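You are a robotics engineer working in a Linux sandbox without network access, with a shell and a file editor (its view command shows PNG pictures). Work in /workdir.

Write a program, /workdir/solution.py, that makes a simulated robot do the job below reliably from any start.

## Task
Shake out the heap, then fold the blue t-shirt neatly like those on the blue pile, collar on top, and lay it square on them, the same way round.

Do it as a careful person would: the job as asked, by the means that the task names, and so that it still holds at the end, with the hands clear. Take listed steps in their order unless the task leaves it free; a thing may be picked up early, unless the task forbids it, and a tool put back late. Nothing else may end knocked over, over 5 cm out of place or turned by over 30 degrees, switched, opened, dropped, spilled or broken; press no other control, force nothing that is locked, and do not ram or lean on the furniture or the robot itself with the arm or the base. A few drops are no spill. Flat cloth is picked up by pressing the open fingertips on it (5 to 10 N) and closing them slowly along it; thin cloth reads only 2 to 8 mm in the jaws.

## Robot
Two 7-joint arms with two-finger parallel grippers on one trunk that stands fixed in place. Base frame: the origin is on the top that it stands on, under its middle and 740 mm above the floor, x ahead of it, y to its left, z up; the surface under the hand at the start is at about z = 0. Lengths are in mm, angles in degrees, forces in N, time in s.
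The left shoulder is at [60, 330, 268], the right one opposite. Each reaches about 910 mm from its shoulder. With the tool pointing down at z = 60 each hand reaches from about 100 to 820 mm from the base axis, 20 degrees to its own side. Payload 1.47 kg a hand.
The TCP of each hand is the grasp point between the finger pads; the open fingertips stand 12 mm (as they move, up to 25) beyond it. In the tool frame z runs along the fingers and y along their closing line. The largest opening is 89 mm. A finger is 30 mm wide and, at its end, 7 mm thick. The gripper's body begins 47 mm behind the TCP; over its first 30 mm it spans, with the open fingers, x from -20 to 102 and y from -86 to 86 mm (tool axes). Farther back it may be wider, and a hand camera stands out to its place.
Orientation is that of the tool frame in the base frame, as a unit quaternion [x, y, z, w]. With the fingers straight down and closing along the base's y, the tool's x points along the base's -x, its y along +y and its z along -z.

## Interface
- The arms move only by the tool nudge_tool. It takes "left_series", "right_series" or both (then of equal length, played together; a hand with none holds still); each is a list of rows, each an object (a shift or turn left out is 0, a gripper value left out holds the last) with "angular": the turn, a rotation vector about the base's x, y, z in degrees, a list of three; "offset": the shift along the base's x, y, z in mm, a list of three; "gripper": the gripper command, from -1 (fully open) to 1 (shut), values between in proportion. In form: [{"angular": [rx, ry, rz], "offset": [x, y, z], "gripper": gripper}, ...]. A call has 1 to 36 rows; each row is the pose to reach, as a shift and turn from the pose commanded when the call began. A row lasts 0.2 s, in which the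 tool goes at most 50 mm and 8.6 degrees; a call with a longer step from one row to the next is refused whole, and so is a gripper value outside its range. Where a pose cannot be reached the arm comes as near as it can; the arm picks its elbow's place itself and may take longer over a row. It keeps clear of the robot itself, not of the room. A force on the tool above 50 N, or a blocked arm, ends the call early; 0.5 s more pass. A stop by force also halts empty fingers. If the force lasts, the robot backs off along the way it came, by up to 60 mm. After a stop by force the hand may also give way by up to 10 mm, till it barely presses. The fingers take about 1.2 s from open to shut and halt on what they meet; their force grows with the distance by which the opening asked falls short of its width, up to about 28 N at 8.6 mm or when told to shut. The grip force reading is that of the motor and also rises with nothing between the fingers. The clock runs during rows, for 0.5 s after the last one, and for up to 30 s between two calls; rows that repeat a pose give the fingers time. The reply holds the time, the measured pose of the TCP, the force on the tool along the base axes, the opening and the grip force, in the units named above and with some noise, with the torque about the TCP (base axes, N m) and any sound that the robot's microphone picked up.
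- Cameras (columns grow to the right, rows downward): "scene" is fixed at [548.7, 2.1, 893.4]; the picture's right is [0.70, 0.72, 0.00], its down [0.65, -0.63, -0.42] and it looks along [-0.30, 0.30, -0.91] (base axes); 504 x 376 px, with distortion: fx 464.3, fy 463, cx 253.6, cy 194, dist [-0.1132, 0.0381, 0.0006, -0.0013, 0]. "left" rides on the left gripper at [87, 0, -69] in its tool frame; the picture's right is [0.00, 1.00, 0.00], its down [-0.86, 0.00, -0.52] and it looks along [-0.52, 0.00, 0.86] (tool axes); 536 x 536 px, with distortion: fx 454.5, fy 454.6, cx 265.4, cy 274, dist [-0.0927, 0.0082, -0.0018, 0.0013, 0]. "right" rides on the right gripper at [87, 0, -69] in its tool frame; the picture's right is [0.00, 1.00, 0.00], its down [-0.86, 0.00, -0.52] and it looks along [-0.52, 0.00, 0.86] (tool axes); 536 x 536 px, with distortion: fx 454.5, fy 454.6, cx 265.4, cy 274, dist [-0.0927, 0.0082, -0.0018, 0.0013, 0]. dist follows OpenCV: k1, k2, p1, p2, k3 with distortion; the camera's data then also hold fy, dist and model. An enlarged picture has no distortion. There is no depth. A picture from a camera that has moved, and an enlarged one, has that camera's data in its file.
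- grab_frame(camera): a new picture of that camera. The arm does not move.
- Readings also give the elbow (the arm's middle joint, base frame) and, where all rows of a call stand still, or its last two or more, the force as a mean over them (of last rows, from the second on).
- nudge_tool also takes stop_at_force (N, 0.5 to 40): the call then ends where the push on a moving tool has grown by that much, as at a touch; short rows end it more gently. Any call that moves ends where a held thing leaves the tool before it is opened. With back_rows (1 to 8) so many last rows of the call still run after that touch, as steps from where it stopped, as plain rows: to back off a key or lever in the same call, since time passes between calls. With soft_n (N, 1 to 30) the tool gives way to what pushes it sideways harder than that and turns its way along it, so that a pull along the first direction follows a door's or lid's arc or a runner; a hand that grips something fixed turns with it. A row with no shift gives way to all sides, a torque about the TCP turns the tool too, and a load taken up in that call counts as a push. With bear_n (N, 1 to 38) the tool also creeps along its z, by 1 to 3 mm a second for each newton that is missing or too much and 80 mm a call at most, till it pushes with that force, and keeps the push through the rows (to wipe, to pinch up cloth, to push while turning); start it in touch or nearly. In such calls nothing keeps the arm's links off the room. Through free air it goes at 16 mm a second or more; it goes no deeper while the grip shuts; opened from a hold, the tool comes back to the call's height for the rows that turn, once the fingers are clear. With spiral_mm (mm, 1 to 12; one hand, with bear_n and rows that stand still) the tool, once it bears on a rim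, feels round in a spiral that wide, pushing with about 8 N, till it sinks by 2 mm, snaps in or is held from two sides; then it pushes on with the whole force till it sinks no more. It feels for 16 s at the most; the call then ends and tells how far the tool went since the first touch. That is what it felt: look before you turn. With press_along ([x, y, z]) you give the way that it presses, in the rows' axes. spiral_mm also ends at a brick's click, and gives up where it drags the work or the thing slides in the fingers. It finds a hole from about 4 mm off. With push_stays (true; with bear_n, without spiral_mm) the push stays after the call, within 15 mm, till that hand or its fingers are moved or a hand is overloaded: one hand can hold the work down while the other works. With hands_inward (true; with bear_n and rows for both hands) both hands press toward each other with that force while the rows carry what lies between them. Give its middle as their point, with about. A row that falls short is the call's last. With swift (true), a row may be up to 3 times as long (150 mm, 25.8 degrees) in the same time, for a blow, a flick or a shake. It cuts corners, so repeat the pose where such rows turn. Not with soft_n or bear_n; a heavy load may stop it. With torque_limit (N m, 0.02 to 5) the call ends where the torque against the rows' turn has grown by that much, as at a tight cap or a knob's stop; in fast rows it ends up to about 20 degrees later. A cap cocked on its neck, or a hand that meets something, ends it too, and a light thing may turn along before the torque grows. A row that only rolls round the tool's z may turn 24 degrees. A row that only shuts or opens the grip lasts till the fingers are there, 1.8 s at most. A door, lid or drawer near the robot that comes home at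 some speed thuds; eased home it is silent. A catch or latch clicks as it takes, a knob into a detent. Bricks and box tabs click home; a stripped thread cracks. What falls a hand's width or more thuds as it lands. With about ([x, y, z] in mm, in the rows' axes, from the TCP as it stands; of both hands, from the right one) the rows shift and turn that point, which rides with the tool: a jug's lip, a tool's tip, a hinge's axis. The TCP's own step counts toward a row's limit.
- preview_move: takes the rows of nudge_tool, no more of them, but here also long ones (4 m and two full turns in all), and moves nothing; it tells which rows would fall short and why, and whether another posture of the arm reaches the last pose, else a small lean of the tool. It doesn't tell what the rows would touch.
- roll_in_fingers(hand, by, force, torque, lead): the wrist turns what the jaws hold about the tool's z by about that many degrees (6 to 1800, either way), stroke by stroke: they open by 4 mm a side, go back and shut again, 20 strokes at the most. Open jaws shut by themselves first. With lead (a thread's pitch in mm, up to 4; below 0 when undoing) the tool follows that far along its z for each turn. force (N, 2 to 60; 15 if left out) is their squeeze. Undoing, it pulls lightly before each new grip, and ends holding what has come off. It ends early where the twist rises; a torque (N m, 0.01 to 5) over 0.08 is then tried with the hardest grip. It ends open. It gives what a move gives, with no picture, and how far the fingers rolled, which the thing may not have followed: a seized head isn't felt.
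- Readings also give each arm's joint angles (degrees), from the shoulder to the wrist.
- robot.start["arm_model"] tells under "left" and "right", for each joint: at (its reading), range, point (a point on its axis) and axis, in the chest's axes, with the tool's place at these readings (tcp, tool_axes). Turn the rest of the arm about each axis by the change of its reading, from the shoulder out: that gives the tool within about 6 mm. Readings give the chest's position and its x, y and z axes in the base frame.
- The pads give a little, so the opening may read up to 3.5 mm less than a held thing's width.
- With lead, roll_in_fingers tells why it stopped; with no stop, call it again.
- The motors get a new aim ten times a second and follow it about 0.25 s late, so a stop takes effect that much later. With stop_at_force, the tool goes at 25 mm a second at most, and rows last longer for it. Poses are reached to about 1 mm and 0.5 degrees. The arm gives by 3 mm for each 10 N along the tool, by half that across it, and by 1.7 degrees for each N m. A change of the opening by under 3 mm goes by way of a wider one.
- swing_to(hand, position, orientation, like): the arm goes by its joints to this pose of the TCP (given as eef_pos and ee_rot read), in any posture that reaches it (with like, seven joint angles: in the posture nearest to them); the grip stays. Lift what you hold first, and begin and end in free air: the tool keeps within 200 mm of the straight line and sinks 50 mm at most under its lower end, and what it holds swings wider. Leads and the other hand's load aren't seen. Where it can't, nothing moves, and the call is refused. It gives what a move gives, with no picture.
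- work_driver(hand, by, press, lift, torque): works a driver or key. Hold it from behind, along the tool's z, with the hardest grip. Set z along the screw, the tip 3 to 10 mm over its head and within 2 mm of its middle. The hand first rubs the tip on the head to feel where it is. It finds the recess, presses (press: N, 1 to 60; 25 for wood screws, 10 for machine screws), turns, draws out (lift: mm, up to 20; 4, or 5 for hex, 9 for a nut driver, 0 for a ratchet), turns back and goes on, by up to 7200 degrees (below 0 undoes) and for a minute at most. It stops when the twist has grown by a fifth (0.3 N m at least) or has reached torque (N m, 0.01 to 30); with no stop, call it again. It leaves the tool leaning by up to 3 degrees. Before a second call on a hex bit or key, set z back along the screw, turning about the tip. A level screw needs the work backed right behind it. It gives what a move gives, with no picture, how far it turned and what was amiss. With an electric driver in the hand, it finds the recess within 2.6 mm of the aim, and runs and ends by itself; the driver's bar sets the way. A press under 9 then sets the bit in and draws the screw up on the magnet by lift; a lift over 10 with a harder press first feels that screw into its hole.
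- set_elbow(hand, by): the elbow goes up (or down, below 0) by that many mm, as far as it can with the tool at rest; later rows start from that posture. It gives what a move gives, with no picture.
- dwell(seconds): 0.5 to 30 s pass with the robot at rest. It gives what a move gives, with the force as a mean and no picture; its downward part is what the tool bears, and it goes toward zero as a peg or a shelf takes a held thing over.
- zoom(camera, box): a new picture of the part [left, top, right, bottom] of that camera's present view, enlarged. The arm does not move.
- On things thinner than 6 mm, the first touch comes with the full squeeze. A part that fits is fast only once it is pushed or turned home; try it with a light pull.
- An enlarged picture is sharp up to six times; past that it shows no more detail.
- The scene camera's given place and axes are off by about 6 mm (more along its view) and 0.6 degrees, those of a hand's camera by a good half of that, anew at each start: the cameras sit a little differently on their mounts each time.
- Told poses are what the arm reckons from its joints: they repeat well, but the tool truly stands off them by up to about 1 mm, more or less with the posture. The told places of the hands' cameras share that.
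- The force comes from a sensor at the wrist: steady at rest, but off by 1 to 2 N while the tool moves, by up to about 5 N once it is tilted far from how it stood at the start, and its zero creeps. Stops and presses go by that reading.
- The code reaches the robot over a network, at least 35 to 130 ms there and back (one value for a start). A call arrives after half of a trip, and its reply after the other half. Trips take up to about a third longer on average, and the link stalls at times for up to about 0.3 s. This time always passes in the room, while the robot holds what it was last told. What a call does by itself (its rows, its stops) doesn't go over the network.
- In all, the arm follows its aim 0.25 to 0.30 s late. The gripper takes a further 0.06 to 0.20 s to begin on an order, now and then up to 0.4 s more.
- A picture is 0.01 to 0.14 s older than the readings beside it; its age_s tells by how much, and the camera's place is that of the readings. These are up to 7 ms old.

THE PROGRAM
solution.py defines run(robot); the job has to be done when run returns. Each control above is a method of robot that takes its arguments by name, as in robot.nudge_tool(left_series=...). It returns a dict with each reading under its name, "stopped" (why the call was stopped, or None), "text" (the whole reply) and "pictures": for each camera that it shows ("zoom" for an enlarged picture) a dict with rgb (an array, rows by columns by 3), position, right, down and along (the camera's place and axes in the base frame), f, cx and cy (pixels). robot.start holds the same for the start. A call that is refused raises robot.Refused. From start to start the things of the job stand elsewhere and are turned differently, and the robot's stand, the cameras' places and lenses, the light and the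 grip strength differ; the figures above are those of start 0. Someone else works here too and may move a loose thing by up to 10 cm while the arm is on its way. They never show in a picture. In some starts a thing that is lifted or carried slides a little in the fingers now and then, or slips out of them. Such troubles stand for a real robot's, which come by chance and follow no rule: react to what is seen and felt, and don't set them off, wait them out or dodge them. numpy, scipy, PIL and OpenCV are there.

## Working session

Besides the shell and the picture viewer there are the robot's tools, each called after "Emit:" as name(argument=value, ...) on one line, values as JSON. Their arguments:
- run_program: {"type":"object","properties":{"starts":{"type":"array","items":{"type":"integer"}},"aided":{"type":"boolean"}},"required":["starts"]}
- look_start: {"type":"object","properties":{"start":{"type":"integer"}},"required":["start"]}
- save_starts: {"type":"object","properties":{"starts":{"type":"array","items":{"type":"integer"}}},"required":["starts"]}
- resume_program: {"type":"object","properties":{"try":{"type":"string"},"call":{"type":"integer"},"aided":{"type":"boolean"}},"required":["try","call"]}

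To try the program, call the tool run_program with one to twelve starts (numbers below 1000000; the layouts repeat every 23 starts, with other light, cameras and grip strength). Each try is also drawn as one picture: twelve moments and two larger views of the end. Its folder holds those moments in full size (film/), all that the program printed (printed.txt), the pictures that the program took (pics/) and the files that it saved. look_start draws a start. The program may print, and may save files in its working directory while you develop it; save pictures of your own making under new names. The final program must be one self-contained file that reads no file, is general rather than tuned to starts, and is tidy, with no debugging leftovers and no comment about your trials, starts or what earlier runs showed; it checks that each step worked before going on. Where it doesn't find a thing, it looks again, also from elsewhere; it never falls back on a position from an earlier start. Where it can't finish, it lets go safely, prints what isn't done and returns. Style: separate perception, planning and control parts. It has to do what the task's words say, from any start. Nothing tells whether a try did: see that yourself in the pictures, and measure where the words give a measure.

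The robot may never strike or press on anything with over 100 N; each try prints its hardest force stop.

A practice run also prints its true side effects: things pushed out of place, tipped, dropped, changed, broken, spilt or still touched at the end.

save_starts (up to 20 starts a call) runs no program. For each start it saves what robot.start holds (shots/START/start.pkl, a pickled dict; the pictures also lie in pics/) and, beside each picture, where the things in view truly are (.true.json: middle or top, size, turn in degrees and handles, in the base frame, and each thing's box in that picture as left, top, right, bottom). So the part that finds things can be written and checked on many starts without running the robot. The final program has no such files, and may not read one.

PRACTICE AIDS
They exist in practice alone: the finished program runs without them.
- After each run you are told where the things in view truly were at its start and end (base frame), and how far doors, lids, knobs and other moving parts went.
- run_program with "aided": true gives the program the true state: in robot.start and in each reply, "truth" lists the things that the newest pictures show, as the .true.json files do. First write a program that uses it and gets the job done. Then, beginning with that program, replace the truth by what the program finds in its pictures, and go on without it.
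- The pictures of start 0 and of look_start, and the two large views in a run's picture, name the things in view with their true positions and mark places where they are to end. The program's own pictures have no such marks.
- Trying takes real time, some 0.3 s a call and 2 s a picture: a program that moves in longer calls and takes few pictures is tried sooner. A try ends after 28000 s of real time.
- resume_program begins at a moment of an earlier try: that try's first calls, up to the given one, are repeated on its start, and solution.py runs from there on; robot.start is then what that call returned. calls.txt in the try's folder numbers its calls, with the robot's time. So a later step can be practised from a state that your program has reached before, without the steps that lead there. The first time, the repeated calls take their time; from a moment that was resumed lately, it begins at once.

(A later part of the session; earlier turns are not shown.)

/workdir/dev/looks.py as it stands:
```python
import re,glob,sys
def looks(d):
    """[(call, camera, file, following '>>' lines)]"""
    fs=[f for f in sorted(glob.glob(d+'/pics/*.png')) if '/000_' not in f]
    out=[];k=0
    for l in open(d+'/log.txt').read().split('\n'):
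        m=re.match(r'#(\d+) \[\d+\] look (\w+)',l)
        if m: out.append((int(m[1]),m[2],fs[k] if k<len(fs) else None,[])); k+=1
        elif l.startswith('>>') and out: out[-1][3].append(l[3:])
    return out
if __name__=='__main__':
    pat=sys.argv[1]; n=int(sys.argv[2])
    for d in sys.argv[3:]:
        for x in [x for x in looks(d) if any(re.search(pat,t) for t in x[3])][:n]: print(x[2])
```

```bash
cd /workdir/dev; cat parts/e_control*; cat variant.py; cat ../solution.py; cat devrun.py
```

```text
# ---------------------------------------------------------------------------------------------------
# Control
# ---------------------------------------------------------------------------------------------------

class Hands:
    """Moves the arms and checks that they did as they were told."""

    HOLDING = 1.0
    FIRM = 2.1

    def __init__(self, robot, planner):
        self.robot, self.planner = robot, planner
        self.reading = robot.start
        self.gaps = {hand: self.opening(hand) for hand in HANDS}

    def opening(self, hand):
        return self.reading[hand + "_finger_gap"]

    def stances(self):
        return {hand: self.planner.arms[hand].stance(np.array(self.reading[hand + "_joint angles"])) for hand in HANDS}

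    def pose(self, hand, near_yaw=0.0):
        axes = Rotation.from_quat(self.reading[hand + "_ee_rot"]).as_matrix()
        return Pose.of(np.array(self.reading[hand + "_eef_pos"]), axes, self.gaps[hand], near_yaw)

    def shot(self, camera, picture=None):
        picture = picture or self.robot.grab_frame(camera=camera)["pictures"][camera]
        links = Spheres.join([MAST] + [stance.links() if hand == camera else stance.body(self.gaps[hand])
                                       for hand, stance in self.stances().items()])
        return Shot(picture, camera in HANDS, Spheres(links.centres, links.radii + 5))

    def _call(self, control, **arguments):
        try:
            self.reading = control(**arguments)
        except self.robot.Refused as refusal:
            raise Setback(f"the robot refused a move: {refusal}") from refusal

    def follow(self, steps, **options):
        """Pass through steps whose poses are keyed by hand. Cloth that slips out does not end the motion."""
        for swift, group in itertools.groupby(steps, lambda step: step.swift):
            group = list(group)
            poses, rows = {hand: self.pose(hand, pose.yaw) for hand, pose in group[0].poses.items()}, []
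            for step in group:
                n = max([step.least_rows] + [int(np.ceil(max(norm(goal.position - poses[hand].position) / step.pace,
                                                             poses[hand].turn_to(goal) / 8.0)))
                                             for hand, goal in step.poses.items()])
                rows += [{hand: poses[hand].toward(goal, (i + 1) / n) for hand, goal in step.poses.items()}
                         for i in range(n)]
                poses = step.poses
            for first in range(0, len(rows), 36):
                self._send(rows[first:first + 36], **options, **({"swift": True} if swift else {}))
                if self.reading["stopped"] and "stop_at_force" in options:
                    return
                if self.reading["stopped"]:
                    raise Setback(self.reading["stopped"])
                for hand, goal in rows[first:first + 36][-1].items():
                    if norm(goal.position - self.pose(hand).position) > 14:
                        raise Setback(f"the {hand} hand fell short of its goal")

    def _send(self, rows, **options):
        series = {}
        for hand in rows[0]:
            start = self.pose(hand, rows[0][hand].yaw)
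            series[hand + "_series"] = [{
                "offset": (row[hand].position - start.position).tolist(),
                "angular": np.degrees(turn_vector(row[hand].axes @ start.axes.T)).tolist(),
                "gripper": float(np.clip(1 - 2 * row[hand].gap / OPEN, -1, 1))} for row in rows]
        self._call(self.robot.nudge_tool, **series, **options)
        self.gaps.update({hand: pose.gap for hand, pose in rows[-1].items()})

    def set_gaps(self, gaps):
        poses = {hand: self.pose(hand).moved(gap=gap) for hand, gap in gaps.items() if abs(gap - self.gaps[hand]) > 3}
        if poses:
            self.follow([Step(poses)])

    def rise(self):
        low = {hand: self.pose(hand) for hand in HANDS if self.pose(hand).position[2] < HOVER - 20}
        if low:
            self.follow([Step({hand: pose.moved(z=HOVER - pose.position[2]) for hand, pose in low.items()})])

    def swing(self, hand, goal):
        """Go to a stance by the joints, in pieces short enough for the tool to keep near a straight line."""
        arm, start = self.planner.arms[hand], self.stances()[hand]
        middle = arm.stance((start.joints + goal.joints) / 2)
        for stance in [middle] * int(norm(middle.tcp - (start.tcp + goal.tcp) / 2) > 130) + [goal]:
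            try:
                self.reading = self.robot.swing_to(hand=hand, position=stance.tcp.tolist(), like=stance.joints.tolist(),
                                                   orientation=Rotation.from_matrix(stance.axes).as_quat().tolist())
            except self.robot.Refused:
                print("refused", hand, self.stances()[hand].joints.round(), stance.joints.round(), self.stances()[other(hand)].joints.round())
                self.glide(hand, stance)
            if self.reading["stopped"] or norm(self.pose(hand).position - stance.tcp) > 14:
                raise Setback(f"the {hand} arm did not finish its swing")

    def glide(self, hand, goal):
        """Lead the tool, in rows, along the way that a swing to a stance would take."""
        arm, start, poses = self.planner.arms[hand], self.stances()[hand], [self.pose(hand)]
        for joints in np.linspace(start.joints, goal.joints, 3 + int(np.abs(goal.joints - start.joints).max() / 30))[1:]:
            stance = arm.stance(joints)
            poses.append(Pose.of(stance.tcp, stance.axes, self.gaps[hand], poses[-1].yaw))
        self.follow([Step({hand: pose}) for pose in poses[1:]])

    def travel(self, goals):
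        """Bring the arms to stances; a hand without one stays."""
        self.rise()
        stances = self.stances()
        goals = {hand: goals[hand] if hand in goals and np.abs(goals[hand].joints - now.joints).max() > 1 else now
                 for hand, now in stances.items()}
        for hand, goal in self.planner.route(stances, goals):
            self.swing(hand, goal)

    def pinch(self, hands):
        """Press the open fingertips on the cloth and shut them slowly along it."""
        series = {}
        for hand in hands:
            grips = np.linspace(1 - 2 * self.gaps[hand] / OPEN, 1, 6)[[0, 0, 1, 2, 3, 4, 5, 5, 5]]
            series[hand + "_series"] = [{"gripper": float(grip), "angular": [0, 0, 0.3 * (i % 2)]}
                                        for i, grip in enumerate(grips)]
            self.gaps[hand] = 0.0
        self._call(self.robot.nudge_tool, bear_n=6, **series)

    def take(self, down, inward):
        """Go down to poses keyed by hand and pinch; a hand with a poor hold tries again farther in."""
        for attempt in range(3):
            if attempt:
                self.follow([Step({hand: self.pose(hand, pose.yaw).moved(z=4, gap=pose.gap) for hand, pose in down.items()},
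                                  least_rows=2),
                             Step({hand: pose.moved(z=25) for hand, pose in down.items()})])
                down = {hand: pose.moved(7 * direction(inward[hand])) for hand, pose in down.items()}
            self.follow([Step(down)])
            self.pinch(down)
            print("pinch", {hand: self.opening(hand) for hand in down})
            down = {hand: pose for hand, pose in down.items() if self.opening(hand) < self.FIRM}
            if not down:
                return
        if any(self.opening(hand) < self.HOLDING for hand in down):
            raise Setback("the fingers got no hold of the cloth")

    def check_hold(self, hands):
        if any(self.opening(hand) < self.HOLDING for hand in hands):
            raise Setback("the cloth slipped out of the fingers")


import numpy as np
class Stop(BaseException): pass
def apply(m,run,start,log):
    m.Job.ROUNDS=10
    if start%2:
        def lay_path(L,top):
            R=L+6-top
            return [(-85,L+25,35)]*3+[(-45,L+6,25)]+[(R*np.sin(np.radians(a)),top+R*np.cos(np.radians(a)),25) for a in(0,15,30,45,60,76)]+[(L-20,top+12,15)]
        m.lay_path=lay_path
    log('variant',start%2)
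import sys; sys.path.insert(0,'/workdir/dev')
from devrun import run
import os,time,builtins,traceback,shutil,numpy as np
shutil.copy('/workdir/dev/main.py','main_used.py')
import main
T0=time.time()
def log(*a):
    with open('log.txt','a') as f: builtins.print(*a,file=f)
main.print=lambda *a:log('>>',*a)
def runno(): return int(os.getcwd().split('/')[-1].split('_')[0])
def startno(): return int(os.getcwd().split('start')[-1].split('_')[0])
class Proxy:
    def __init__(s,r): s.r=r; s.start=r.start; s.Refused=r.Refused; s.n=0; s.seen=None; s.tr(r.start)
    def tr(s,l):
        for t in l.get('truth',[]) or []:
            if t['name']=='blue t-shirt':
                k={k:v for k,v in t.items() if k not in('name','box')}
                if k!=s.seen: log('   T',k); s.seen=k
            elif t['name']=='folded blue t-shirt' and t['centre'][2]>25:
                k=(t['centre'],t['yaw'])
                if k!=getattr(s,'pile',None) if 'pile' in s.__dict__ else True: log('   P',k); s.pile=k
    def __getattr__(s,name):
        f=getattr(s.r,name)
        def call(**kw):
            s.n+=1
            try: l=f(**kw)
            except s.r.Refused as e: log(f'#{s.n} {name} REFUSED {e}'); raise
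            if name=='grab_frame': log(f'#{s.n} [{time.time()-T0:.0f}] look',kw['camera']); s.tr(l); return l
            extra=[x[:200] for x in l['text'].split('\n') if not any(x.startswith(k) for k in('hardest','stops so','left_','right_','time','chest','left joints','right joints'))]
            rows=len(kw.get('left_series') or kw.get('right_series') or [])
            st=' '.join(f"{h[0]}{[int(x) for x in l[h+'_eef_pos']]} g{l[h+'_finger_gap']} F{np.linalg.norm(l[h+'_wrist_force']):.0f}" for h in('left','right'))
            j=''
            if name=='swing_to': j=f" {kw['hand'][0]} dq{np.abs(np.array(l[kw['hand']+'_joint angles'])-kw['like']).max():.0f} {[int(x) for x in l[kw['hand']+'_joint angles']]}"
            if extra: j+=f" J{l['left_joint angles']}{l['right_joint angles']}"
            log(f"#{s.n} [{time.time()-T0:.0f}] t={l['time']} {name[:5]} {rows or ''} {[k for k in kw if k in('swift','bear_n','stop_at_force')] or ''} {st}{j} {extra or ''}")
            return l
        return call
def run(robot):
    try:
        import variant; variant.apply(main,runno(),startno(),log)
        main.run(Proxy(robot))
    except variant.Stop: pass
    except Exception: log(traceback.format_exc()); builtins.print(traceback.format_exc()[-300:])
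```

```bash
cd /workdir/dev; cat parts/b_perception*
```

```text
# ---------------------------------------------------------------------------------------------------
# Perception
# ---------------------------------------------------------------------------------------------------

@dataclass
class Shot:
    """A picture, whether a hand's camera took it, and the robot's links that may stand in it."""
    picture: dict
    on_hand: bool
    links: Spheres = None

    def project(self, points):
        """Pixels of points in space, and whether each is in view (open fingers hide two corners)."""
        camera = self.picture
        rays = np.asarray(points, float) - camera["position"]
        depth = np.maximum(rays @ camera["along"], 1e-3)
        x, y = rays @ camera["right"] / depth, rays @ camera["down"] / depth
        r2 = np.minimum(x * x + y * y, 1.5)
        k1, k2, p1, p2, k3 = camera.get("dist", np.zeros(5))
        gain = 1 + r2 * (k1 + r2 * (k2 + r2 * k3))
        u = camera["cx"] + camera["f"] * (x * gain + 2 * p1 * x * y + p2 * (r2 + 2 * x * x))
        v = camera["cy"] + camera.get("fy", camera["f"]) * (y * gain + 2 * p2 * x * y + p1 * (r2 + 2 * y * y))
        rows, columns = camera["rgb"].shape[:2]
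        seen = (r2 < 1.5) & (u > 1) & (u < columns - 2) & (v > 1) & (v < rows - 2)
        if self.on_hand:
            seen &= (np.abs(x) < np.maximum(0.33, 0.46 - 0.33 * y)) | (y < 0.15)
        return u, v, seen


def wood_colour(picture):
    """The table's colour in this picture: the median of its warm, but not orange, pixels."""
    pixels = cv2.resize(picture["rgb"], None, fx=0.25, fy=0.25, interpolation=cv2.INTER_AREA).reshape(-1, 3) + 1.0
    warmth = np.log(pixels[:, 0] / pixels[:, 2])
    usable = (warmth < 1.0) & (pixels[:, 0] > 60)
    warm = usable & (warmth > np.percentile(warmth[usable], 85) - 0.12) if usable.any() else ~usable
    return np.median(pixels[warm], 0)


class TopView:
    """A picture redrawn as seen from straight above on a level plane, and sorted by colour."""

    def __init__(self, shot, centre, half, height=0.0, cell=2.0):
        self.shot, self.cell, self.height = shot, cell, height
        picture = shot.picture
        self.corner = np.asarray(centre, float) - half
        self.camera = np.asarray(picture["position"], float)
        steps = np.arange(0.0, 2 * half, cell)
        self.xy = self.corner + np.stack(np.meshgrid(steps, steps), -1)
        u, v, self.seen = shot.project(lifted(self.xy, height))
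        if shot.links is not None:
            gaps = shot.links.gap_to_sight(self.camera, lifted(self.xy[2::4, 2::4], height))
            self.seen &= cv2.resize(gaps, self.seen.shape) > 0
        source = cv2.GaussianBlur(picture["rgb"].astype(np.float32), (0, 0), 0.4 * cell) + 1.0
        self.rgb = cv2.remap(source, u.astype(np.float32), v.astype(np.float32), cv2.INTER_LINEAR,
                             borderMode=cv2.BORDER_REPLICATE)
        red, green, blue = np.moveaxis(self.rgb / wood_colour(picture), -1, 0)
        self.warmth = np.log(red / blue)
        self.brightness = red
        self.blue = self.seen & (self.warmth < -0.65) & (green > 1.35 * red) & (blue > 0.25)
        self.orange = self.seen & (self.warmth > 0.3) & (red > 1.12 * green) & (red > 0.6)
        self.wood = self.seen & (np.abs(self.warmth) < 0.25) & (np.abs(np.log(red / green)) < 0.12)

    def cells(self, points):
        return (np.asarray(points, float) - self.corner) / self.cell

    def sample(self, image, points):
        x, y = np.moveaxis(self.cells(points), -1, 0)
        return ndimage.map_coordinates(image.astype(np.float32), [y, x], order=1, mode="nearest")

    def disk(self, radius):
        size = 2 * max(1, round(radius / self.cell)) + 1
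        return cv2.getStructuringElement(cv2.MORPH_ELLIPSE, (size, size))

    def patches(self, allowed):
        """The pieces of blue cloth, print included, the largest first."""
        mask = cv2.morphologyEx((self.blue & allowed).astype(np.uint8), cv2.MORPH_OPEN, self.disk(2))
        orange = (self.orange & allowed).astype(np.uint8)
        mask = cv2.morphologyEx(mask | orange, cv2.MORPH_CLOSE, self.disk(4))
        mask |= cv2.morphologyEx(mask, cv2.MORPH_CLOSE, self.disk(24)) & cv2.dilate(orange, self.disk(24))
        labels, count = ndimage.label(ndimage.binary_fill_holes(mask))
        found = [labels == i + 1 for i in range(count)]
        found = [Patch(self, m) for m in found if (m & self.blue).sum() * self.cell ** 2 > 2500]
        return sorted(found, key=lambda patch: -patch.area)


class Patch:
    """One connected piece of cloth in a top view."""

    def __init__(self, view, mask):
        self.view, self.mask = view, mask
        self.points = view.xy[mask]
        self.area = len(self.points) * view.cell ** 2
        self.centre = self.points.mean(0)
        contours = cv2.findContours(mask.astype(np.uint8), cv2.RETR_EXTERNAL, cv2.CHAIN_APPROX_NONE)[0]
        self.outline = max(contours, key=len)[:, 0] * view.cell + view.corner
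        inside = ndimage.distance_transform_edt(np.pad(mask, 1))[1:-1, 1:-1]
        self.depth = np.where(mask, inside - 0.5, 0.5 - ndimage.distance_transform_edt(~mask)) * view.cell
        self.whole = bool(np.all(view.seen[(self.depth > -6) & (self.depth <= 0)])
                          and not (mask[[0, -1]].any() or mask[:, [0, -1]].any()))
        pale = cv2.blur((mask & ~view.blue & (self.depth > 5) & (view.brightness > 0.6)).astype(np.float32), (3, 3)) > 0.4
        disc = cv2.morphologyEx(ndimage.binary_fill_holes(pale).astype(np.uint8), cv2.MORPH_OPEN, view.disk(20))
        self.emblem = view.xy[disc > 0]
        self.lettering = view.xy[pale & (cv2.dilate(disc, view.disk(8)) == 0)]

    def depth_at(self, points):
        """How far the points lie inside the cloth (below zero: outside)."""
        return self.view.sample(self.depth, points)

    def shows_print(self):
        return (len(self.emblem) + len(self.lettering)) * self.view.cell ** 2 > 300

    def extreme(self, way, band=6.0):
        """The middle of the part of the outline that lies farthest along a direction."""
        reach = self.outline @ way
        return self.outline[reach > reach.max() - band].mean(0)

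    def corners(self, tolerance=7.0):
        """The outline's convex corners."""
        polygon = cv2.approxPolyDP(self.outline.astype(np.float32), tolerance, True)[:, 0].astype(float)
        ring = 20.0 * direction(np.arange(0, 360, 15))
        return [p for p in polygon if (self.depth_at(p + ring) > 0).mean() < 0.42]


@dataclass
class Table:
    """The table top as half planes (outward normal, offset); walls are the edges with no drop behind."""
    edges: list
    walls: list

    def inside(self, points):
        return np.min([offset - points @ normal for normal, offset in self.edges], 0)

    def wall_distance(self, points):
        return np.min([offset - points @ normal for normal, offset in self.walls]
                      + [np.full(points.shape[:-1], 1e4)], 0)


def find_table(shots):
    """Fit a rectangle to what looks like wood, and tell walls (bright) from drops to the floor (dark)."""
    views = [TopView(shot, (250, 0), 1000, cell=8.0) for shot in shots]
    scores = [np.where(v.seen & ~v.blue & (v.brightness > 0.22), np.clip((v.warmth + 0.15) / 0.05, -1, 1), np.nan)
              for v in views]
    judged = np.isfinite(scores)
    wood = np.where(judged, scores, -1).max(0)
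    share = np.nansum(scores, 0) / np.maximum(judged.sum(0), 1)
    known = judged.any(0)
    points, score = views[0].xy[known], (0.6 * wood + 0.4 * share)[known]

    def best_rectangle(angle):
        bins = np.arange(-1500, 1500, 6.0)
        frame = Frame(np.zeros(2), angle)
        counts = np.histogram2d(*frame.local(points).T, bins=(bins, bins), weights=score)[0]
        middle = int(np.searchsorted(bins, 0))
        spans = [slice(middle - 40, middle + 40)] * 2
        for axis in (0, 1) * 3:
            profile = counts[:, spans[1]].sum(1) if axis == 0 else counts[spans[0]].sum(0)
            total = np.r_[0, np.cumsum(profile + 1e-3)]
            end = int(np.argmax(total - np.minimum.accumulate(total)))
            spans[axis] = slice(int(np.argmin(total[:end + 1])), end)
        edges = [(direction(angle + turn), offset) for turn, offset in (
            (0, bins[spans[0].stop]), (180, -bins[spans[0].start]),
            (90, bins[spans[1].stop]), (270, -bins[spans[1].start]))]
        return counts[spans[0], spans[1]].sum(), angle, edges

    rough = max(map(best_rectangle, np.arange(0, 90, 3.0)), key=lambda fit: fit[0])[1]
    edges = max(map(best_rectangle, rough + np.arange(-2, 2.1, 0.5)), key=lambda fit: fit[0])[2]
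    walls = []
    for i, (normal, offset) in enumerate(edges):
        beyond = views[0].xy @ normal - offset
        strip = (beyond > 15) & (beyond < 90) & (Table(edges[:i] + edges[i + 1:], []).inside(views[0].xy) > 0)
        shades = np.concatenate([v.brightness[strip & v.seen] for v in views])
        if len(shades) > 300 and np.median(shades) > 0.76:
            walls.append((normal, offset))
    return Table(edges, walls)


class Ground:
    """What the pictures so far tell of the table top: where it is clear, and where other things lie."""

    def __init__(self):
        self.view, self.clear, self.coloured, self.odd = None, False, False, 0

    def add(self, shot):
        view = self.view = TopView(shot, (250, 0), 800, cell=8.0)
        clear = view.wood | (cv2.dilate(view.blue.astype(np.uint8), view.disk(48)) > 0)
        grey = np.abs(view.warmth + 0.45) < 0.3
        self.clear = self.clear | clear
        self.coloured = self.coloured | (view.seen & ~clear & ~grey & (view.brightness > 0.3))
        self.odd = self.odd + (view.seen & ~clear)

    def things(self, table):
        taken = (self.coloured | (self.odd > 1)) & ~self.clear & (table.inside(self.view.xy) > 25)
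        return self.view.xy[cv2.morphologyEx(taken.astype(np.uint8), cv2.MORPH_OPEN, self.view.disk(16)) > 0]

    def share_unseen(self, points):
        return float((self.view.sample(self.clear | (self.odd > 0), points) < 0.5).mean())


def fit_box(patch, angle, spread=12.0):
    """The rectangle along the patch's straight edges, with its s axis near the given angle."""
    def edges_at(turn):
        local = Frame(patch.centre, turn).local(patch.outline)
        size = np.ptp(local, axis=0)
        middle = (local.max(0) + local.min(0)) / 2
        found, scatter = [], 0.0
        for axis, sign in itertools.product((0, 1), (-1, 1)):
            on_edge = ((np.abs(local[:, 1 - axis] - middle[1 - axis]) < 0.36 * size[1 - axis])
                       & (sign * (local[:, axis] - middle[axis]) > 0))
            values = sign * local[on_edge, axis] if on_edge.any() else size[axis:axis + 1] / 2
            neckline = axis == 0 and sign < 0
            found.append(sign * (np.percentile(values, 90 if neckline else 50) + patch.view.cell / 2))
            scatter += 0.0 if neckline else np.abs(values - np.median(values)).mean()
        return scatter, turn, found

    _, turn, (top, bottom, right, left) = min(map(edges_at, angle + np.arange(-spread, spread + 0.1, 0.5)),
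                                              key=lambda fit: fit[0])
    return Box(Frame(Frame(patch.centre, turn).at(top, (left + right) / 2), turn), bottom - top, left - right)


def folded_shirt(patch):
    """The box of a folded shirt that lies print up, s from the collar on; None if the patch is no such thing."""
    if min(len(patch.emblem), len(patch.lettering)) * patch.view.cell ** 2 < 500:
        return None
    box = fit_box(patch, heading(patch.lettering.mean(0) - patch.emblem.mean(0)))
    filled = 0.85 < patch.area / (box.length * box.width) < 1.12
    return replace(box, height=patch.view.height) if filled and 1.0 < box.length / box.width < 1.5 else None


def emblem_height(first, second):
    """The emblem's height from two views of it: where the two lines of sight come nearest."""
    rows, values = [], []
    for patch in (first, second):
        ray = unit(lifted(patch.emblem.mean(0), patch.view.height) - patch.view.camera)
        rows.append(np.eye(3) - np.outer(ray, ray))
        values.append(rows[-1] @ patch.view.camera)
    return float(np.linalg.lstsq(np.vstack(rows), np.concatenate(values), rcond=None)[0][2])


def find_hem(patch):
    """A frame at the middle of the hem with s pointing out of the shirt, and the hem's width; or None."""
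    across, side = np.linspace(-0.9, 0.9, 15), np.linspace(-150, -15, 10)
    marks = np.vstack([patch.emblem, patch.lettering])
    best, lowest = None, 17.0
    for a, b in itertools.permutations(patch.corners(), 2):
        frame, width = Frame((a + b) / 2, heading(a - b) - 90), norm(a - b)
        if not 0.82 < width / (2 * SHIRT_HALF_WIDTH) < 1.1 or patch.depth_at(frame.at(-80, 0)[None])[0] < 40:
            continue
        bulge = patch.depth_at(frame.world(np.c_[0 * across, across * width / 2]))
        misfits = [np.abs(bulge - np.clip(bulge[7], -22, 22) * (1 - across ** 2)).mean()]
        for sign in (1, -1):
            misfits.append(min(np.abs(patch.depth_at(frame.world(np.c_[side, sign * width / 2 + slant * side]))).mean()
                               for slant in np.linspace(-0.15, 0.15, 5)))
        mirrored = frame.world(frame.local(patch.points[::7]) * [1, -1])
        cost = np.mean(misfits) + 40 * (patch.depth_at(mirrored) < -10).mean()
        if patch.shows_print():
            s, t = frame.local(marks.mean(0))
            cost += 0.1 * abs(t) + 0.1 * max(0.0, s + 170)
        if cost < lowest:
            best, lowest = (frame, width), cost
    return best


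def differs(patch, view, xy):
    """Whether a new view shows the cloth round a place otherwise than the patch has it."""
    depth = patch.depth_at(view.xy)
    changed = (norm(view.xy - xy) < 60) & ((view.blue & (depth < -16)) | (view.wood & (depth > 16)))
    return changed.sum() * view.cell ** 2 > 500


def fit_shirt(patch, guess, open_sides=(1, -1)):
    """Fit the shirt's neck, and the shoulders and seams of its open sides; gives its frame and the misfit."""
    neck = np.vstack([np.linspace((4, 10), (0, 50), 4), np.linspace((4, 58), (12, 73), 2)])
    flank = np.vstack([np.linspace((20, 89), (42, 131), 4),
                       np.linspace((220, SHIRT_HALF_WIDTH), (390, SHIRT_HALF_WIDTH), 10)])
    model = np.vstack([neck, neck * [1, -1]] + [flank * [1, side] for side in open_sides])
    fit = optimize.least_squares(lambda x: patch.depth_at(Frame(x[:2] - 1000, x[2] - 1000).world(model)),
                                 np.r_[guess.origin, guess.angle] + 1000, loss="soft_l1", f_scale=4.0,
                                 x_scale=[1, 1, 0.3], diff_step=3e-4)
    return Frame(fit.x[:2] - 1000, fit.x[2] - 1000), float(np.abs(fit.fun).mean())


def sleeve_share(patch, frame, side):
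    """How much of a sleeve lies out beside the body."""
    flat = sum(cv2.pointPolygonTest(OUTLINE.astype(np.float32), (s, t), False) > 0
               for s in range(2, 260, 4) for t in range(172, 260, 4))
    s, t = (frame.local(patch.points) * [1, side]).T
    return ((t > 170) & (s < 260)).sum() * patch.view.cell ** 2 / (16 * flat)


def edge_along(patch, start, way, span=14.0):
    """How far the cloth reaches from a point along a heading, over a finger's width."""
    ahead, aside = Frame(start, way).local(patch.outline).T
    near = (np.abs(aside) < span) & (ahead > 0)
    return float(np.percentile(ahead[near], 70)) if near.any() else 0.0
```

```bash
cd /workdir/dev; cat parts/c_arms*; cat rep.py; cat exp.py; cat e1.py; ls /workdir/runs | tail -14; ls /workdir/runs/027_start2350/*
```

```text
# ---------------------------------------------------------------------------------------------------
# Planning: the arms
# ---------------------------------------------------------------------------------------------------

HOVER = 165.0
MAST = Spheres(np.array([(-10.0, 0.0, z) for z in range(30, 750, 45)]), np.array([55.0] * 2 + [22.0] * 14))


@dataclass
class Stance:
    """An arm at given joint angles."""
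    joints: np.ndarray
    tcp: np.ndarray
    axes: np.ndarray
    points: np.ndarray
    joint_axes: np.ndarray

    def links(self):
        shoulder, elbow, wrist = self.points[[0, 3, 4]]
        centres = np.vstack([np.outer([0.3, 0.65], shoulder * [0, 0, 1]) + shoulder * [1, 1, 0],
                             np.linspace(shoulder, elbow, 4), np.linspace(elbow, wrist, 5)[1:]])
        return Spheres(centres, np.array([70.0] * 5 + [80.0] + [65.0] * 4))

    def hand(self, gap):
        knuckle = 10.0 + 0.4 * gap
        shape = np.array([(0, 0, -240, 55), (0, 0, -170, 52), (0, 0, -100, 52), (0, knuckle, -55, 40),
                          (0, -knuckle, -55, 40), (80, 0, -75, 24), (0, 0, 0, 22)], float)
        return Spheres(self.tcp + shape[:, :3] @ self.axes.T, shape[:, 3])

    def body(self, gap=OPEN):
        return Spheres.join([self.links(), self.hand(gap)])


class Arm:
    """The kinematics of one arm, from the model that the robot gives."""

    def __init__(self, start, hand):
        model, chest = start["arm_model"][hand], np.array(start["chest position"])
        self.model_joints, self.limits = np.array(model["at"]), np.array(model["range"])
        self.points, self.tcp = np.array(model["point"]) + chest, np.array(model["tcp"]) + chest
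        self.joint_axes = np.array([unit(axis) for axis in model["axis"]])
        self.axes = Rotation.from_matrix(np.array(model["tool_axes"]).T).as_matrix()
        self.shoulder = self.points[0]
        self.upper_arm, self.forearm = norm(np.diff(self.points[[0, 3, 4]], axis=0))
        wrist = (self.points[4] - self.tcp) @ self.axes
        self.wrist_aside, self.wrist_behind = norm(wrist[:2]), -wrist[2]

    def stance(self, joints):
        turn, shift, points, axes = np.eye(3), np.zeros(3), [], []
        for point, axis, angle in zip(self.points, self.joint_axes, np.radians(joints - self.model_joints)):
            points.append(turn @ point + shift)
            axes.append(turn @ axis)
            turn = turn @ turn_matrix(axis * angle)
            shift = points[-1] - turn @ point
        return Stance(joints, turn @ self.tcp + shift, turn @ self.axes, np.array(points), np.array(axes))

    def approach(self, stance, pose, free=np.ones(7), rounds=6):
        """Move to a pose by the least joint motion, as the robot does; gives the stance and the miss."""
        goal = pose.axes
        for left in range(rounds, -1, -1):
            error = np.r_[(pose.position - stance.tcp) / 1000, turn_vector(goal @ stance.axes.T)]
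            miss = 1000 * norm(error[:3]) + 300 * norm(error[3:])
            if miss < 1.0 or left == 0:
                return stance, miss
            jacobian = np.vstack([np.cross(stance.joint_axes, stance.tcp - stance.points).T / 1000,
                                  stance.joint_axes.T]) * free
            change = np.degrees(jacobian.T @ np.linalg.solve(jacobian @ jacobian.T + 1e-4 * np.eye(6), error))
            stance = self.stance(stance.joints + change * min(1.0, 25.0 / max(np.abs(change).max(), 1e-9)))

    def posture(self, pose, twist=0.0):
        """The elbow-up stance for a pose, the upper arm twisted as given; None if out of reach."""
        aim = heading(pose.position - self.wrist_behind * pose.axes[:, 2] - self.shoulder)
        model_aim = heading(self.joint_axes[1]) - 90.0
        base = wrap(self.model_joints[0] + np.sign(self.joint_axes[0, 2]) * (aim - model_aim))
        guess = self.stance(np.array([base, 0, twist, 120, 0, 60, 0.0]))
        roll = np.degrees(Rotation.from_matrix(pose.axes @ guess.axes.T).as_rotvec() @ guess.joint_axes[6])
        guess = self.stance(guess.joints + roll * np.eye(7)[6])
        stance, miss = self.approach(guess, pose, 1 - np.eye(7)[2], rounds=14)
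        return self.stance(np.r_[stance.joints[:6], wrap(stance.joints[6])]) if miss < 2 else None


@dataclass
class Step:
    """Poses to pass through together, one for each grip, and the mm that a row may cover on the way."""
    poses: tuple
    pace: float = 45.0
    swift: bool = False
    least_rows: int = 1


@dataclass
class Plan:
    """Who carries out a list of steps: for each grip the hand, its half turn and its first stance."""
    hands: tuple
    turns: tuple
    stances: tuple
    swept: Spheres
    margin: float

    def assign(self, steps):
        """The steps with their poses keyed by hand."""
        return [replace(step, poses={hand: replace(pose, yaw=pose.yaw + turn)
                                     for hand, turn, pose in zip(self.hands, self.turns, step.poses)})
                for step in steps]


class ArmPlanner:
    """Rehearses motions on the arm models. A margin is the mm to spare at the tightest spot."""

    AMPLE = 30.0

    def __init__(self, start):
        self.arms = {hand: Arm(start, hand) for hand in HANDS}
        self.cameras = {hand: start["pictures"][hand] for hand in HANDS}
        self.table = Table([], [])

    def margin(self, hand, stance, gap=OPEN):
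        """The room from joint limits, full stretch, walls, the mast and the arm's own base."""
        arm, tool = self.arms[hand], stance.hand(gap)
        elbow, wrist = stance.points[[3, 4]]
        spare_angle = np.minimum(stance.joints - arm.limits[:, 0], arm.limits[:, 1] - stance.joints).min()
        column = Spheres(stance.links().centres[:3], np.full(3, 70.0))
        return min(4 * (spare_angle - 4), arm.upper_arm + arm.forearm - 6 - norm(wrist - arm.shoulder),
                   (self.table.wall_distance(np.array([elbow[:2], wrist[:2]])) - [145, 125]).min(),
                   (self.table.wall_distance(tool.centres[:, :2]) - tool.radii).min() - 15,
                   stance.body(gap).gap_to(MAST) - 15, tool.gap_to(column) - 25)

    def rehearse(self, hand, poses):
        """The best way for one arm to follow the poses: its stances and their margin."""
        arm, best = self.arms[hand], (None, -np.inf)
        for twist in (0, -15, 15, -30, 30):
            stance, stances, margin = arm.posture(poses[0], twist), [], np.inf
            if stance is None:
                break
            for pose in poses:
                stance, miss = arm.approach(stance, pose)
                stances.append(stance)
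                margin = min(margin, self.margin(hand, stance, pose.gap), np.inf if miss < 3 else -miss)
                if margin < max(best[1], -60):
                    break
            else:
                best = (stances, margin) if margin > best[1] + 3 else best
            if best[1] > self.AMPLE:
                break
        return best

    def plan(self, steps, stances, choices=None):
        """Find hands and half turns for the steps' grips. The plan's margin is below zero if none will do."""
        count = len(steps[0].poses)
        rows = [steps[0].poses]
        for before, after in zip(steps, steps[1:]):
            pairs = list(zip(before.poses, after.poses))
            n = max(int(max(norm(b.position - a.position) / 110, a.turn_to(b) / 25)) + 1 for a, b in pairs)
            rows += [[a.toward(b, (i + 1) / n) for a, b in pairs] for i in range(n)]
        best, best_score = Plan((), (), (), None, -np.inf), -np.inf
        for hands in choices or itertools.permutations(HANDS, count):
            options = []
            for i, hand in enumerate(hands):
                tried = [(turn, *self.rehearse(hand, [replace(row[i], yaw=row[i].yaw + turn) for row in rows]))
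                         for turn in (0, 180)]
                options.append([(turn, path, margin, [s.body(row[i].gap) for s, row in zip(path, rows)])
                                for turn, path, margin in tried if path])
            for combination in itertools.product(*options):
                turns, paths, margins, bodies = zip(*combination)
                margin = min(margins)
                if count == 2:
                    margin = min(margin, min(a.gap_to(b) for a, b in zip(*bodies)) - 15)
                travel = sum(np.abs(path[0].joints - stances[hand].joints).max() for hand, path in zip(hands, paths))
                score = min(margin, self.AMPLE) - 0.02 * travel
                if score > best_score:
                    swept = Spheres.join([body for part in bodies for body in part])
                    best, best_score = Plan(hands, turns, tuple(path[0] for path in paths), swept, margin), score
        return best

    def swing_margin(self, hand, start, goal, obstacle):
        """The margin of a straight move in joint angles; what its two ends lack is not held against it."""
        shares = np.linspace(0, 1, 3 + int(np.abs(goal.joints - start.joints).max() / 15))
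        path = [self.arms[hand].stance(start.joints + (goal.joints - start.joints) * k) for k in shares]
        margins = np.array([(self.margin(hand, s), s.body(60.0).gap_to(obstacle) - 10, s.tcp[2] - HOVER + 45)
                            for s in path])
        return float((margins - np.minimum(0, np.minimum(margins[0], margins[-1]) - 5)).min())

    def resting_places(self, hand, stance):
        """Stances with the hand drawn in, all round the shoulder, the nearest first."""
        arm, places = self.arms[hand], []
        for angle, reach in itertools.product(range(-120, 121, 20), (290, 400)):
            place = arm.posture(Pose(lifted(arm.shoulder[:2] + reach * direction(angle), 240), angle - 180, OPEN))
            if place is not None:
                places.append(arm.stance(np.r_[place.joints[:6], stance.joints[6]]))
        places = [p for p in places if self.margin(hand, p) > 10 and (not self.table.edges or self.table.inside(p.tcp[:2]) > -150)]
        return sorted(places, key=lambda p: np.abs(p.joints - stance.joints).max())

    def out_of_the_way(self, hand, stance, room):
        """A stance for an idle hand, where room(body) is ample or else greatest."""
        if room(stance.body()) > self.AMPLE:
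            return stance
        return max(self.resting_places(hand, stance) + [stance], key=lambda p: min(room(p.body()), self.AMPLE))

    def route(self, stances, goals):
        """Swings (hand, stance) that bring both arms to their goals in turn, by way of a rest if need be."""
        def margin_of(swings):
            now, least = dict(stances), np.inf
            for hand, goal in swings:
                least = min(least, self.swing_margin(hand, now[hand], goal, now[other(hand)].body(60.0)),
                            goal.body(34.0).gap_to(now[other(hand)].body(34.0)))
                now[hand] = goal
            return least

        def candidates():
            for order in (HANDS, HANDS[::-1]):
                yield [(hand, goals[hand]) for hand in order if goals[hand] is not stances[hand]]
            rests = [[(hand, p) for p in self.resting_places(hand, stances[hand])[:12]] for hand in HANDS]
            for hand, rest in itertools.chain(*zip(*rests)):
                yield [(hand, rest), (other(hand), goals[other(hand)]), (hand, goals[hand])]

        best, best_margin = None, -15.0
        for swings in candidates():
            margin = margin_of(swings)
            if margin > 0:
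                return swings
            if margin > best_margin:
                best, best_margin = swings, margin
        if best is None:
            raise Setback("the arms have no free way to the next step")
        return best

    def camera_pose(self, xy, height, yaw):
        """The pose that has the hand's camera look straight down from a place."""
        pose = Pose(lifted(xy, height), yaw, OPEN, CAMERA_TILT * direction(yaw + 180))
        return replace(pose, position=pose.position - pose.axes @ CAMERA_IN_TOOL)

    def share_in_view(self, hand, pose, points):
        axes, tip = pose.axes, np.radians(CAMERA_TILT)
        camera = dict(self.cameras[hand], position=pose.position + axes @ CAMERA_IN_TOOL, right=axes[:, 1],
                      down=axes @ [-np.cos(tip), 0, -np.sin(tip)], along=axes @ [-np.sin(tip), 0, np.cos(tip)])
        return Shot(camera, True).project(points)[2].mean()

    def beside(self, hand, stances, pose):
        """A pose beside the given one, for a second view of the same place."""
        def room(goal):
            stance, miss = self.arms[hand].approach(stances[hand], goal, rounds=10)
            return min(self.AMPLE, self.margin(hand, stance), stance.body().gap_to(stances[other(hand)].body()) - 20) - miss

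        return max((pose.moved(115 * direction(pose.yaw + turn)) for turn in (120, -120, 150, -150, 180)), key=room)

    def viewpoint(self, region, stances, hands=HANDS, lowest=480.0):
        """A hand, and stances for both arms, that show a region of the table from above."""
        middle, points = (region.min(0) + region.max(0)) / 2, lifted(region, 0)
        shifts = [np.zeros(2)] + [r * direction(a) for r in (60, 130, 220) for a in range(0, 360, 45)]
        options = []
        for hand, shift, height, skew in itertools.product(hands, shifts, (lowest, 580.0, 660.0), range(-90, 91, 30)):
            outward = middle + shift - self.arms[hand].shoulder[:2]
            if 150 < norm(outward) < 700:
                cost = norm(shift) + 0.2 * height + 0.15 * abs(skew) + 0.05 * norm(outward)
                options.append((cost, hand, (middle + shift, height, heading(outward) - 180 + skew)))
        best, best_cost = None, np.inf
        for cost, hand, place in sorted(options, key=lambda option: option[0]):
            if cost > best_cost:
                break
            pose = self.camera_pose(*place)
            cost += 6000 * (1 - self.share_in_view(hand, pose, points))
            stance = self.arms[hand].posture(pose) if cost < best_cost else None
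            if stance is not None and self.margin(hand, stance) > 15:
                best, best_cost = (hand, stance, lifted(*place[:2])), cost
        if best is None:
            raise Setback("no camera can be brought over the place")
        hand, stance, eye = best
        idle = self.out_of_the_way(other(hand), stances[other(hand)], lambda body: min(
            body.gap_to(stance.body()), body.gap_to_sight(eye, points).min() + 15))
        return hand, {hand: stance, other(hand): idle}


"""rep.py RUN: short text report + view/a.png with spread, strip, bundle, end for each start"""
import sys,glob,re; sys.path.insert(0,'/workdir/dev')
from looks import looks
import cv2,numpy as np,geo
ds=sorted(glob.glob(f'/workdir/runs/{sys.argv[1]}_start*')); cols=[]; S=int(sys.argv[2]) if len(sys.argv)>2 else 250
pats=sys.argv[3].split(',') if len(sys.argv)>3 else ['flat','half:','transfer:','inspect']
for d in ds:
    T=open(d+'/log.txt').read(); out=[]
    for l in T.split('\n'):
        if l.startswith('variant'): out.append(l)
        if 'Error' in l or 'REFUSED' in l: out.append(l[:120])
        if not l.startswith('>>'): continue
        l=l[3:].strip()
        if l.startswith('spread'): out.append('S'+l.split()[2])
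        elif l.startswith('plan'): m=int(l.split()[-1]); out+=[f'[{m}]'] if -999<m<5 else []
        elif l.startswith('flat?'): out.append('flat '+re.sub(r'\s+',' ',re.search(r'length (.*) Frame',l)[1].replace('misfit ','').replace('sleeves ','')))
        elif l.startswith('half'): w=eval(l[l.index('['):]); out.append('strip '+' '.join(l.split()[2:4])+' '+'/'.join(str(a+b) for s,a,b in w))
        elif l.startswith('transfer'): out.append(' '.join(l.split()[1:6]))
        elif l.startswith('pinch'): out+=['p'+'/'.join(re.findall(r'[\d.]+',l))] if min(map(float,re.findall(r'[\d.]+',l)))<2.1 else []
        elif not l.startswith(('table','pile [','places','cuff','grips','side:')): out.append(l[:150])
    P=set(re.findall(r'   P \(\[(\d+)\.0, (-?\d+)',T)); P=np.array(list(P),float)
    tz=re.findall(r"'top_z': ([\d.]+)",T); t=re.findall(r' t=([\d.]+)',T)
    print(d[-4:],f'L{int(d.split("start")[-1])%23}',' | '.join(out),'| top',tz[-1:] ,'t',t[-1:],'PILE MOVED' if len(P) and np.ptp(P,axis=0).max()>6 else '')
    L=looks(d); r=[]
    for pat in pats:
        x=[x for x in L if any(pat in t for t in x[3])]
        if not x: r.append(np.zeros((S,S,3),np.uint8)); continue
        im=geo.load(x[-1][2])['rgb']
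        hsv=cv2.cvtColor(im,cv2.COLOR_RGB2HSV); m=((hsv[...,0]>90)&(hsv[...,0]<115)&(hsv[...,1]>90)).astype(np.uint8)
        n,lab,st,c=cv2.connectedComponentsWithStats(m); i=1+np.argmax(st[1:,4]); cx,cy=st[i,0]+st[i,2]/2,st[i,1]+st[i,3]/2; h=int(max(st[i,2:4])/2+12)
        r.append(cv2.resize(cv2.getRectSubPix(im,(2*h,2*h),(cx,cy)),(S,S),interpolation=cv2.INTER_AREA)[:,:,::-1])
    c=np.vstack(r); cv2.putText(c,d[-4:],(3,14),0,0.5,(0,0,255),1,cv2.LINE_AA); cols.append(c)
while len(cols)%6: cols.append(np.zeros_like(cols[0]))
cv2.imwrite('/workdir/view/a.png',np.vstack([np.hstack(cols[i:i+6]) for i in range(0,len(cols),6)]))
from main import *
import main,re,glob
def job_from(robot,src,log):
    """A Job as it stood in an earlier try."""
    T=open(f'/workdir/runs/{src}/log.txt').read()
    J=Job(robot)
    E=eval(re.findall(r'>> table (\[.*\])',T)[-1]); E=[(direction(a),o) for a,o in E]
    J.planner.table=Table(E,[e for e in E if abs(wrap(heading(e[0])+45))<5] or [E[0]])
    x,y,a,l,w,h=map(float,re.findall(r'>> pile \[\s*(\S+)\s+(\S+)\] (\S+) (\S+) (\S+) (\S+)',T)[0])
    J.pile=Box(Frame(np.array([x,y])-l/2*direction(a),a),l,w,h+8)
    m=re.findall(r'>> side: .*array\(\[\s*(\S+)\s*,\s*(\S+?)\s*\]\), angle=np.float64\((\S+)\)\)',T)[-1]
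    J.frame=Frame(np.array([float(m[0]),float(m[1])]),float(m[2])); J.shakes=J.flings=1
    J.region=densify(Box(J.frame,225,190).corners(50),50)
    return J
def watch(J,xy,frm,z=230,lean=42,dist=330):
    """Put the right hand where its camera looks at xy from the heading frm."""
    p=Pose(lifted(np.array(xy)+dist*direction(frm),z),frm+180,OPEN,lean*direction(frm+180))
    s=J.planner.arms['right'].posture(p)
    if s is None: print('no watch'); return
    J.hands.set_gaps({'right':OPEN}); J.hands.travel({'right':s})
from exp import *
SRC='024_start2332'
def go(J):
    patch=J.shirt(); b=fit_box(patch,J.frame.angle); H=J.hands; L=b.length
    grip=Grip(b.frame.at(L-14,0),b.frame.angle+180,gap=44.0,z=9.0)
    f=b.frame
    up=[Step((grip.pose(f.at(L-29,0),99),),least_rows=4),Step((grip.pose(f.at(L-120,0),L+30),),least_rows=6)]
    down=[Step((grip.pose(f.at(s,0),z),),25) for s,z in((L-140,L+5),(L-50,50),(L-14,16))]
    rel=release_steps(down[-1],35.0)
    plan=J.planner.plan(approach_steps([grip])+up+down+rel,H.stances(),[('left',)]); print(plan.margin)
    watch(J,f.at(110,0),-100)
    H.set_gaps({'left':44}); H.travel({'left':plan.stances[0]})
    H.take(plan.assign(approach_steps([grip]))[1].poses,{'left':grip.inward})
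    for s in up+down:
        H.follow(plan.assign([s])); H.shot('right')
        if s is up[-1]: H.shot('left'); H.shot('scene')
    H.follow(plan.assign(rel)); H.shot('right'); H.shot('scene')
025_start2332
026_start2332
027_start2346
027_start2347
027_start2348
027_start2350
027_start2352
027_start2353
027_start2354
027_start2356
027_start2359
027_start2361
027_start2363
027_start2367
/workdir/runs/027_start2350/calls.txt
/workdir/runs/027_start2350/film.png
/workdir/runs/027_start2350/log.txt
/workdir/runs/027_start2350/main_used.py
/workdir/runs/027_start2350/printed.txt
/workdir/runs/027_start2350/solution.py

/workdir/runs/027_start2350/film:
00_0s.png
01_13s.png
02_27s.png
03_45s.png
04_65s.png
05_78s.png
06_99s.png
07_111s.png
08_136s.png
09_160s.png
10_180s.png
11_211s.png

/workdir/runs/027_start2350/pics:
000_left.json
000_left.png
000_right.json
000_right.png
000_scene.json
000_scene.png
001_scene.json
001_scene.png
002_left.json
002_left.png
003_right.json
003_right.png
005_left.json
005_left.png
008_left.json
008_left.png
010_right.json
010_right.png
013_right.json
013_right.png
015_left.json
015_left.png
018_left.json
018_left.png
020_left.json
020_left.png
025_left.json
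025_left.png
034_left.json
034_left.png
039_left.json
039_left.png
040_right.json
040_right.png
056_right.json
056_right.png
061_left.json
061_left.png
062_right.json
062_right.png
074_left.json
074_left.png
080_left.json
080_left.png
081_right.json
081_right.png
091_right.json
091_right.png
096_left.json
096_left.png
097_right.json
097_right.png
107_left.json
107_left.png
112_left.json
112_left.png
113_right.json
113_right.png
122_left.json
122_left.png
125_left.json
125_left.png
129_left.json
129_left.png
140_left.json
140_left.png
```

```bash
cd /workdir; python3 dev/rep.py 027 270 half:,transfer:,inspect
```

```text
2346 L0 variant 0 | S28 | p2.0/3.2 | S101 | S145 | flat 433 1.5 [0.37 1.14] | strip 437 179 181/180/177/175/176 | [-26] | [-2] | [3] | bundle 225 189 out 2 | inspect: box 228 188 -7.0 s -8.0 13.0 t -3.0 19.0 emblem [114.   8.] | top ['85.0'] t ['191.1'] 
2347 L1 variant 1 | S28 | S96 | S140 | flat 437 5.1 [0.56 0.91] | S140 | flat 440 1.6 [0.33 0.5 ] | strip 440 175 178/174/172/171/174 | [-26] | [2] | bundle 224 177 out 2 | inspect: box 231 181 1.0 s 0.0 16.0 t 2.0 9.0 emblem [127.  17.] | top ['92.0'] t ['204.9'] 
2348 L2 variant 0 | S27 | p1.6/3.6 | S94 | S147 | flat 436 1.5 [1.18 1.02] | strip 443 173 168/170/171/174/177 | [-26] | [1] | p4.0/2.0 | bundle 224 179 out 0 | inspect: box 222 185 2.5 s 2.0 9.0 t -20.0 -1.0 emblem [129.   2.] | top ['89.0'] t ['200.3'] 
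2350 L4 variant 0 | S27 | S47 | S100 | S144 | flat 436 2.7 [0.91 1.04] | strip 432 177 178/174/177/176/172 | [-26] | [2] | bundle 218 186 out 8 | inspect: box 232 172 1.0 s -9.0 9.0 t -4.0 1.0 emblem [128.  19.] | top ['94.0'] t ['211.3'] PILE MOVED
2352 L6 variant 0 | S29 | p2.0/1.3 | S92 | S140 | flat 434 2.2 [0.21 0.7 ] | strip 446 181 177/180/181/177/167 | [-26] | [2] | bundle 221 184 out 6 | inspect: box 228 183 2.0 s -13.0 -3.0 t -22.0 14.0 emblem [130.   8.] | top ['93.0'] t ['198.9'] 
2353 L7 variant 1 | S27 | p1.9/3.7 | S90 | S138 | flat 432 2.8 [0.22 1.05] | strip 432 166 174/168/166/157/151 | [-30] | [1] | #90 swing_to REFUSED it found no way there; nothing moved | refused left [-24. -73.   0. 152.   0.  70.  -0.] [ 36. -63.   0. 149.   0.  63.  -0.] [ 43.   0.  29. 131.  -9.  38.  32.] | bundle 213 176 out 2 | inspect: box 236 184 0.5 s -22.0 -4.0 t -14.0 19.0 emblem [103.  25.] | top ['94.0'] t ['190.2'] 
2354 L8 variant 0 | S27 | p2.0/4.0 | S91 | S137 | flat 432 2.7 [0.18 0.53] | strip 438 170 170/169/168/168/159 | [-26] | [2] | bundle 213 172 out 2 | inspect: box 230 182 1.5 s -21.0 -4.0 t -11.0 12.0 emblem [103.  10.] | top ['85.0'] t ['190.0'] 
2356 L10 variant 0 | S28 | p2.0/3.2 | S91 | S141 | flat 440 3.2 [0.22 0.93] | strip 444 179 179/179/178/178/175 | [-27] | [2] | bundle 220 187 out 4 | inspect: box 233 203 2.5 s -12.0 11.0 t -26.0 21.0 emblem 0 | top ['93.0'] t ['190.4'] 
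2359 L13 variant 1 | S29 | p2.0/3.2 | S96 | S149 | flat 437 2.1 [1.16 0.93] | strip 442 172 173/170/171/170/165 | [-26] | [2] | bundle 224 179 out 3 | inspect: box 221 174 -1.0 s 2.0 7.0 t -1.0 -1.0 emblem [121.  -7.] | top ['88.0'] t ['197.1'] 
2361 L15 variant 1 | S28 | S96 | S150 | flat 429 1.8 [1.13 1.18] | strip 440 180 174/178/178/180/176 | [-27] | [-9] | [-3] | bundle 218 186 out 1 | inspect: box 226 186 1.5 s -13.0 2.0 t -10.0 6.0 emblem [108. -12.] | top ['90.0'] t ['190.7'] 
2363 L17 variant 1 | S28 | S52 | S100 | S144 | flat 434 1.6 [0.29 1.13] | strip 439 183 182/182/180/181/183 | [-27] | [-7] | [-1] | bundle 238 190 out 6 | inspect: box 233 183 -0.5 s -0.0 21.0 t -17.0 -3.0 emblem 0 | top ['99.0'] t ['207.2'] 
2367 L21 variant 1 | S28 | S97 | S141 | flat 435 1.5 [0.01 1.06] | strip 438 180 183/182/178/178/176 | [-27] | [2] | bundle 219 190 out 3 | inspect: box 227 196 0.5 s -4.0 9.0 t -16.0 12.0 emblem [122.  30.] | top ['88.0'] t ['183.4'] 
```

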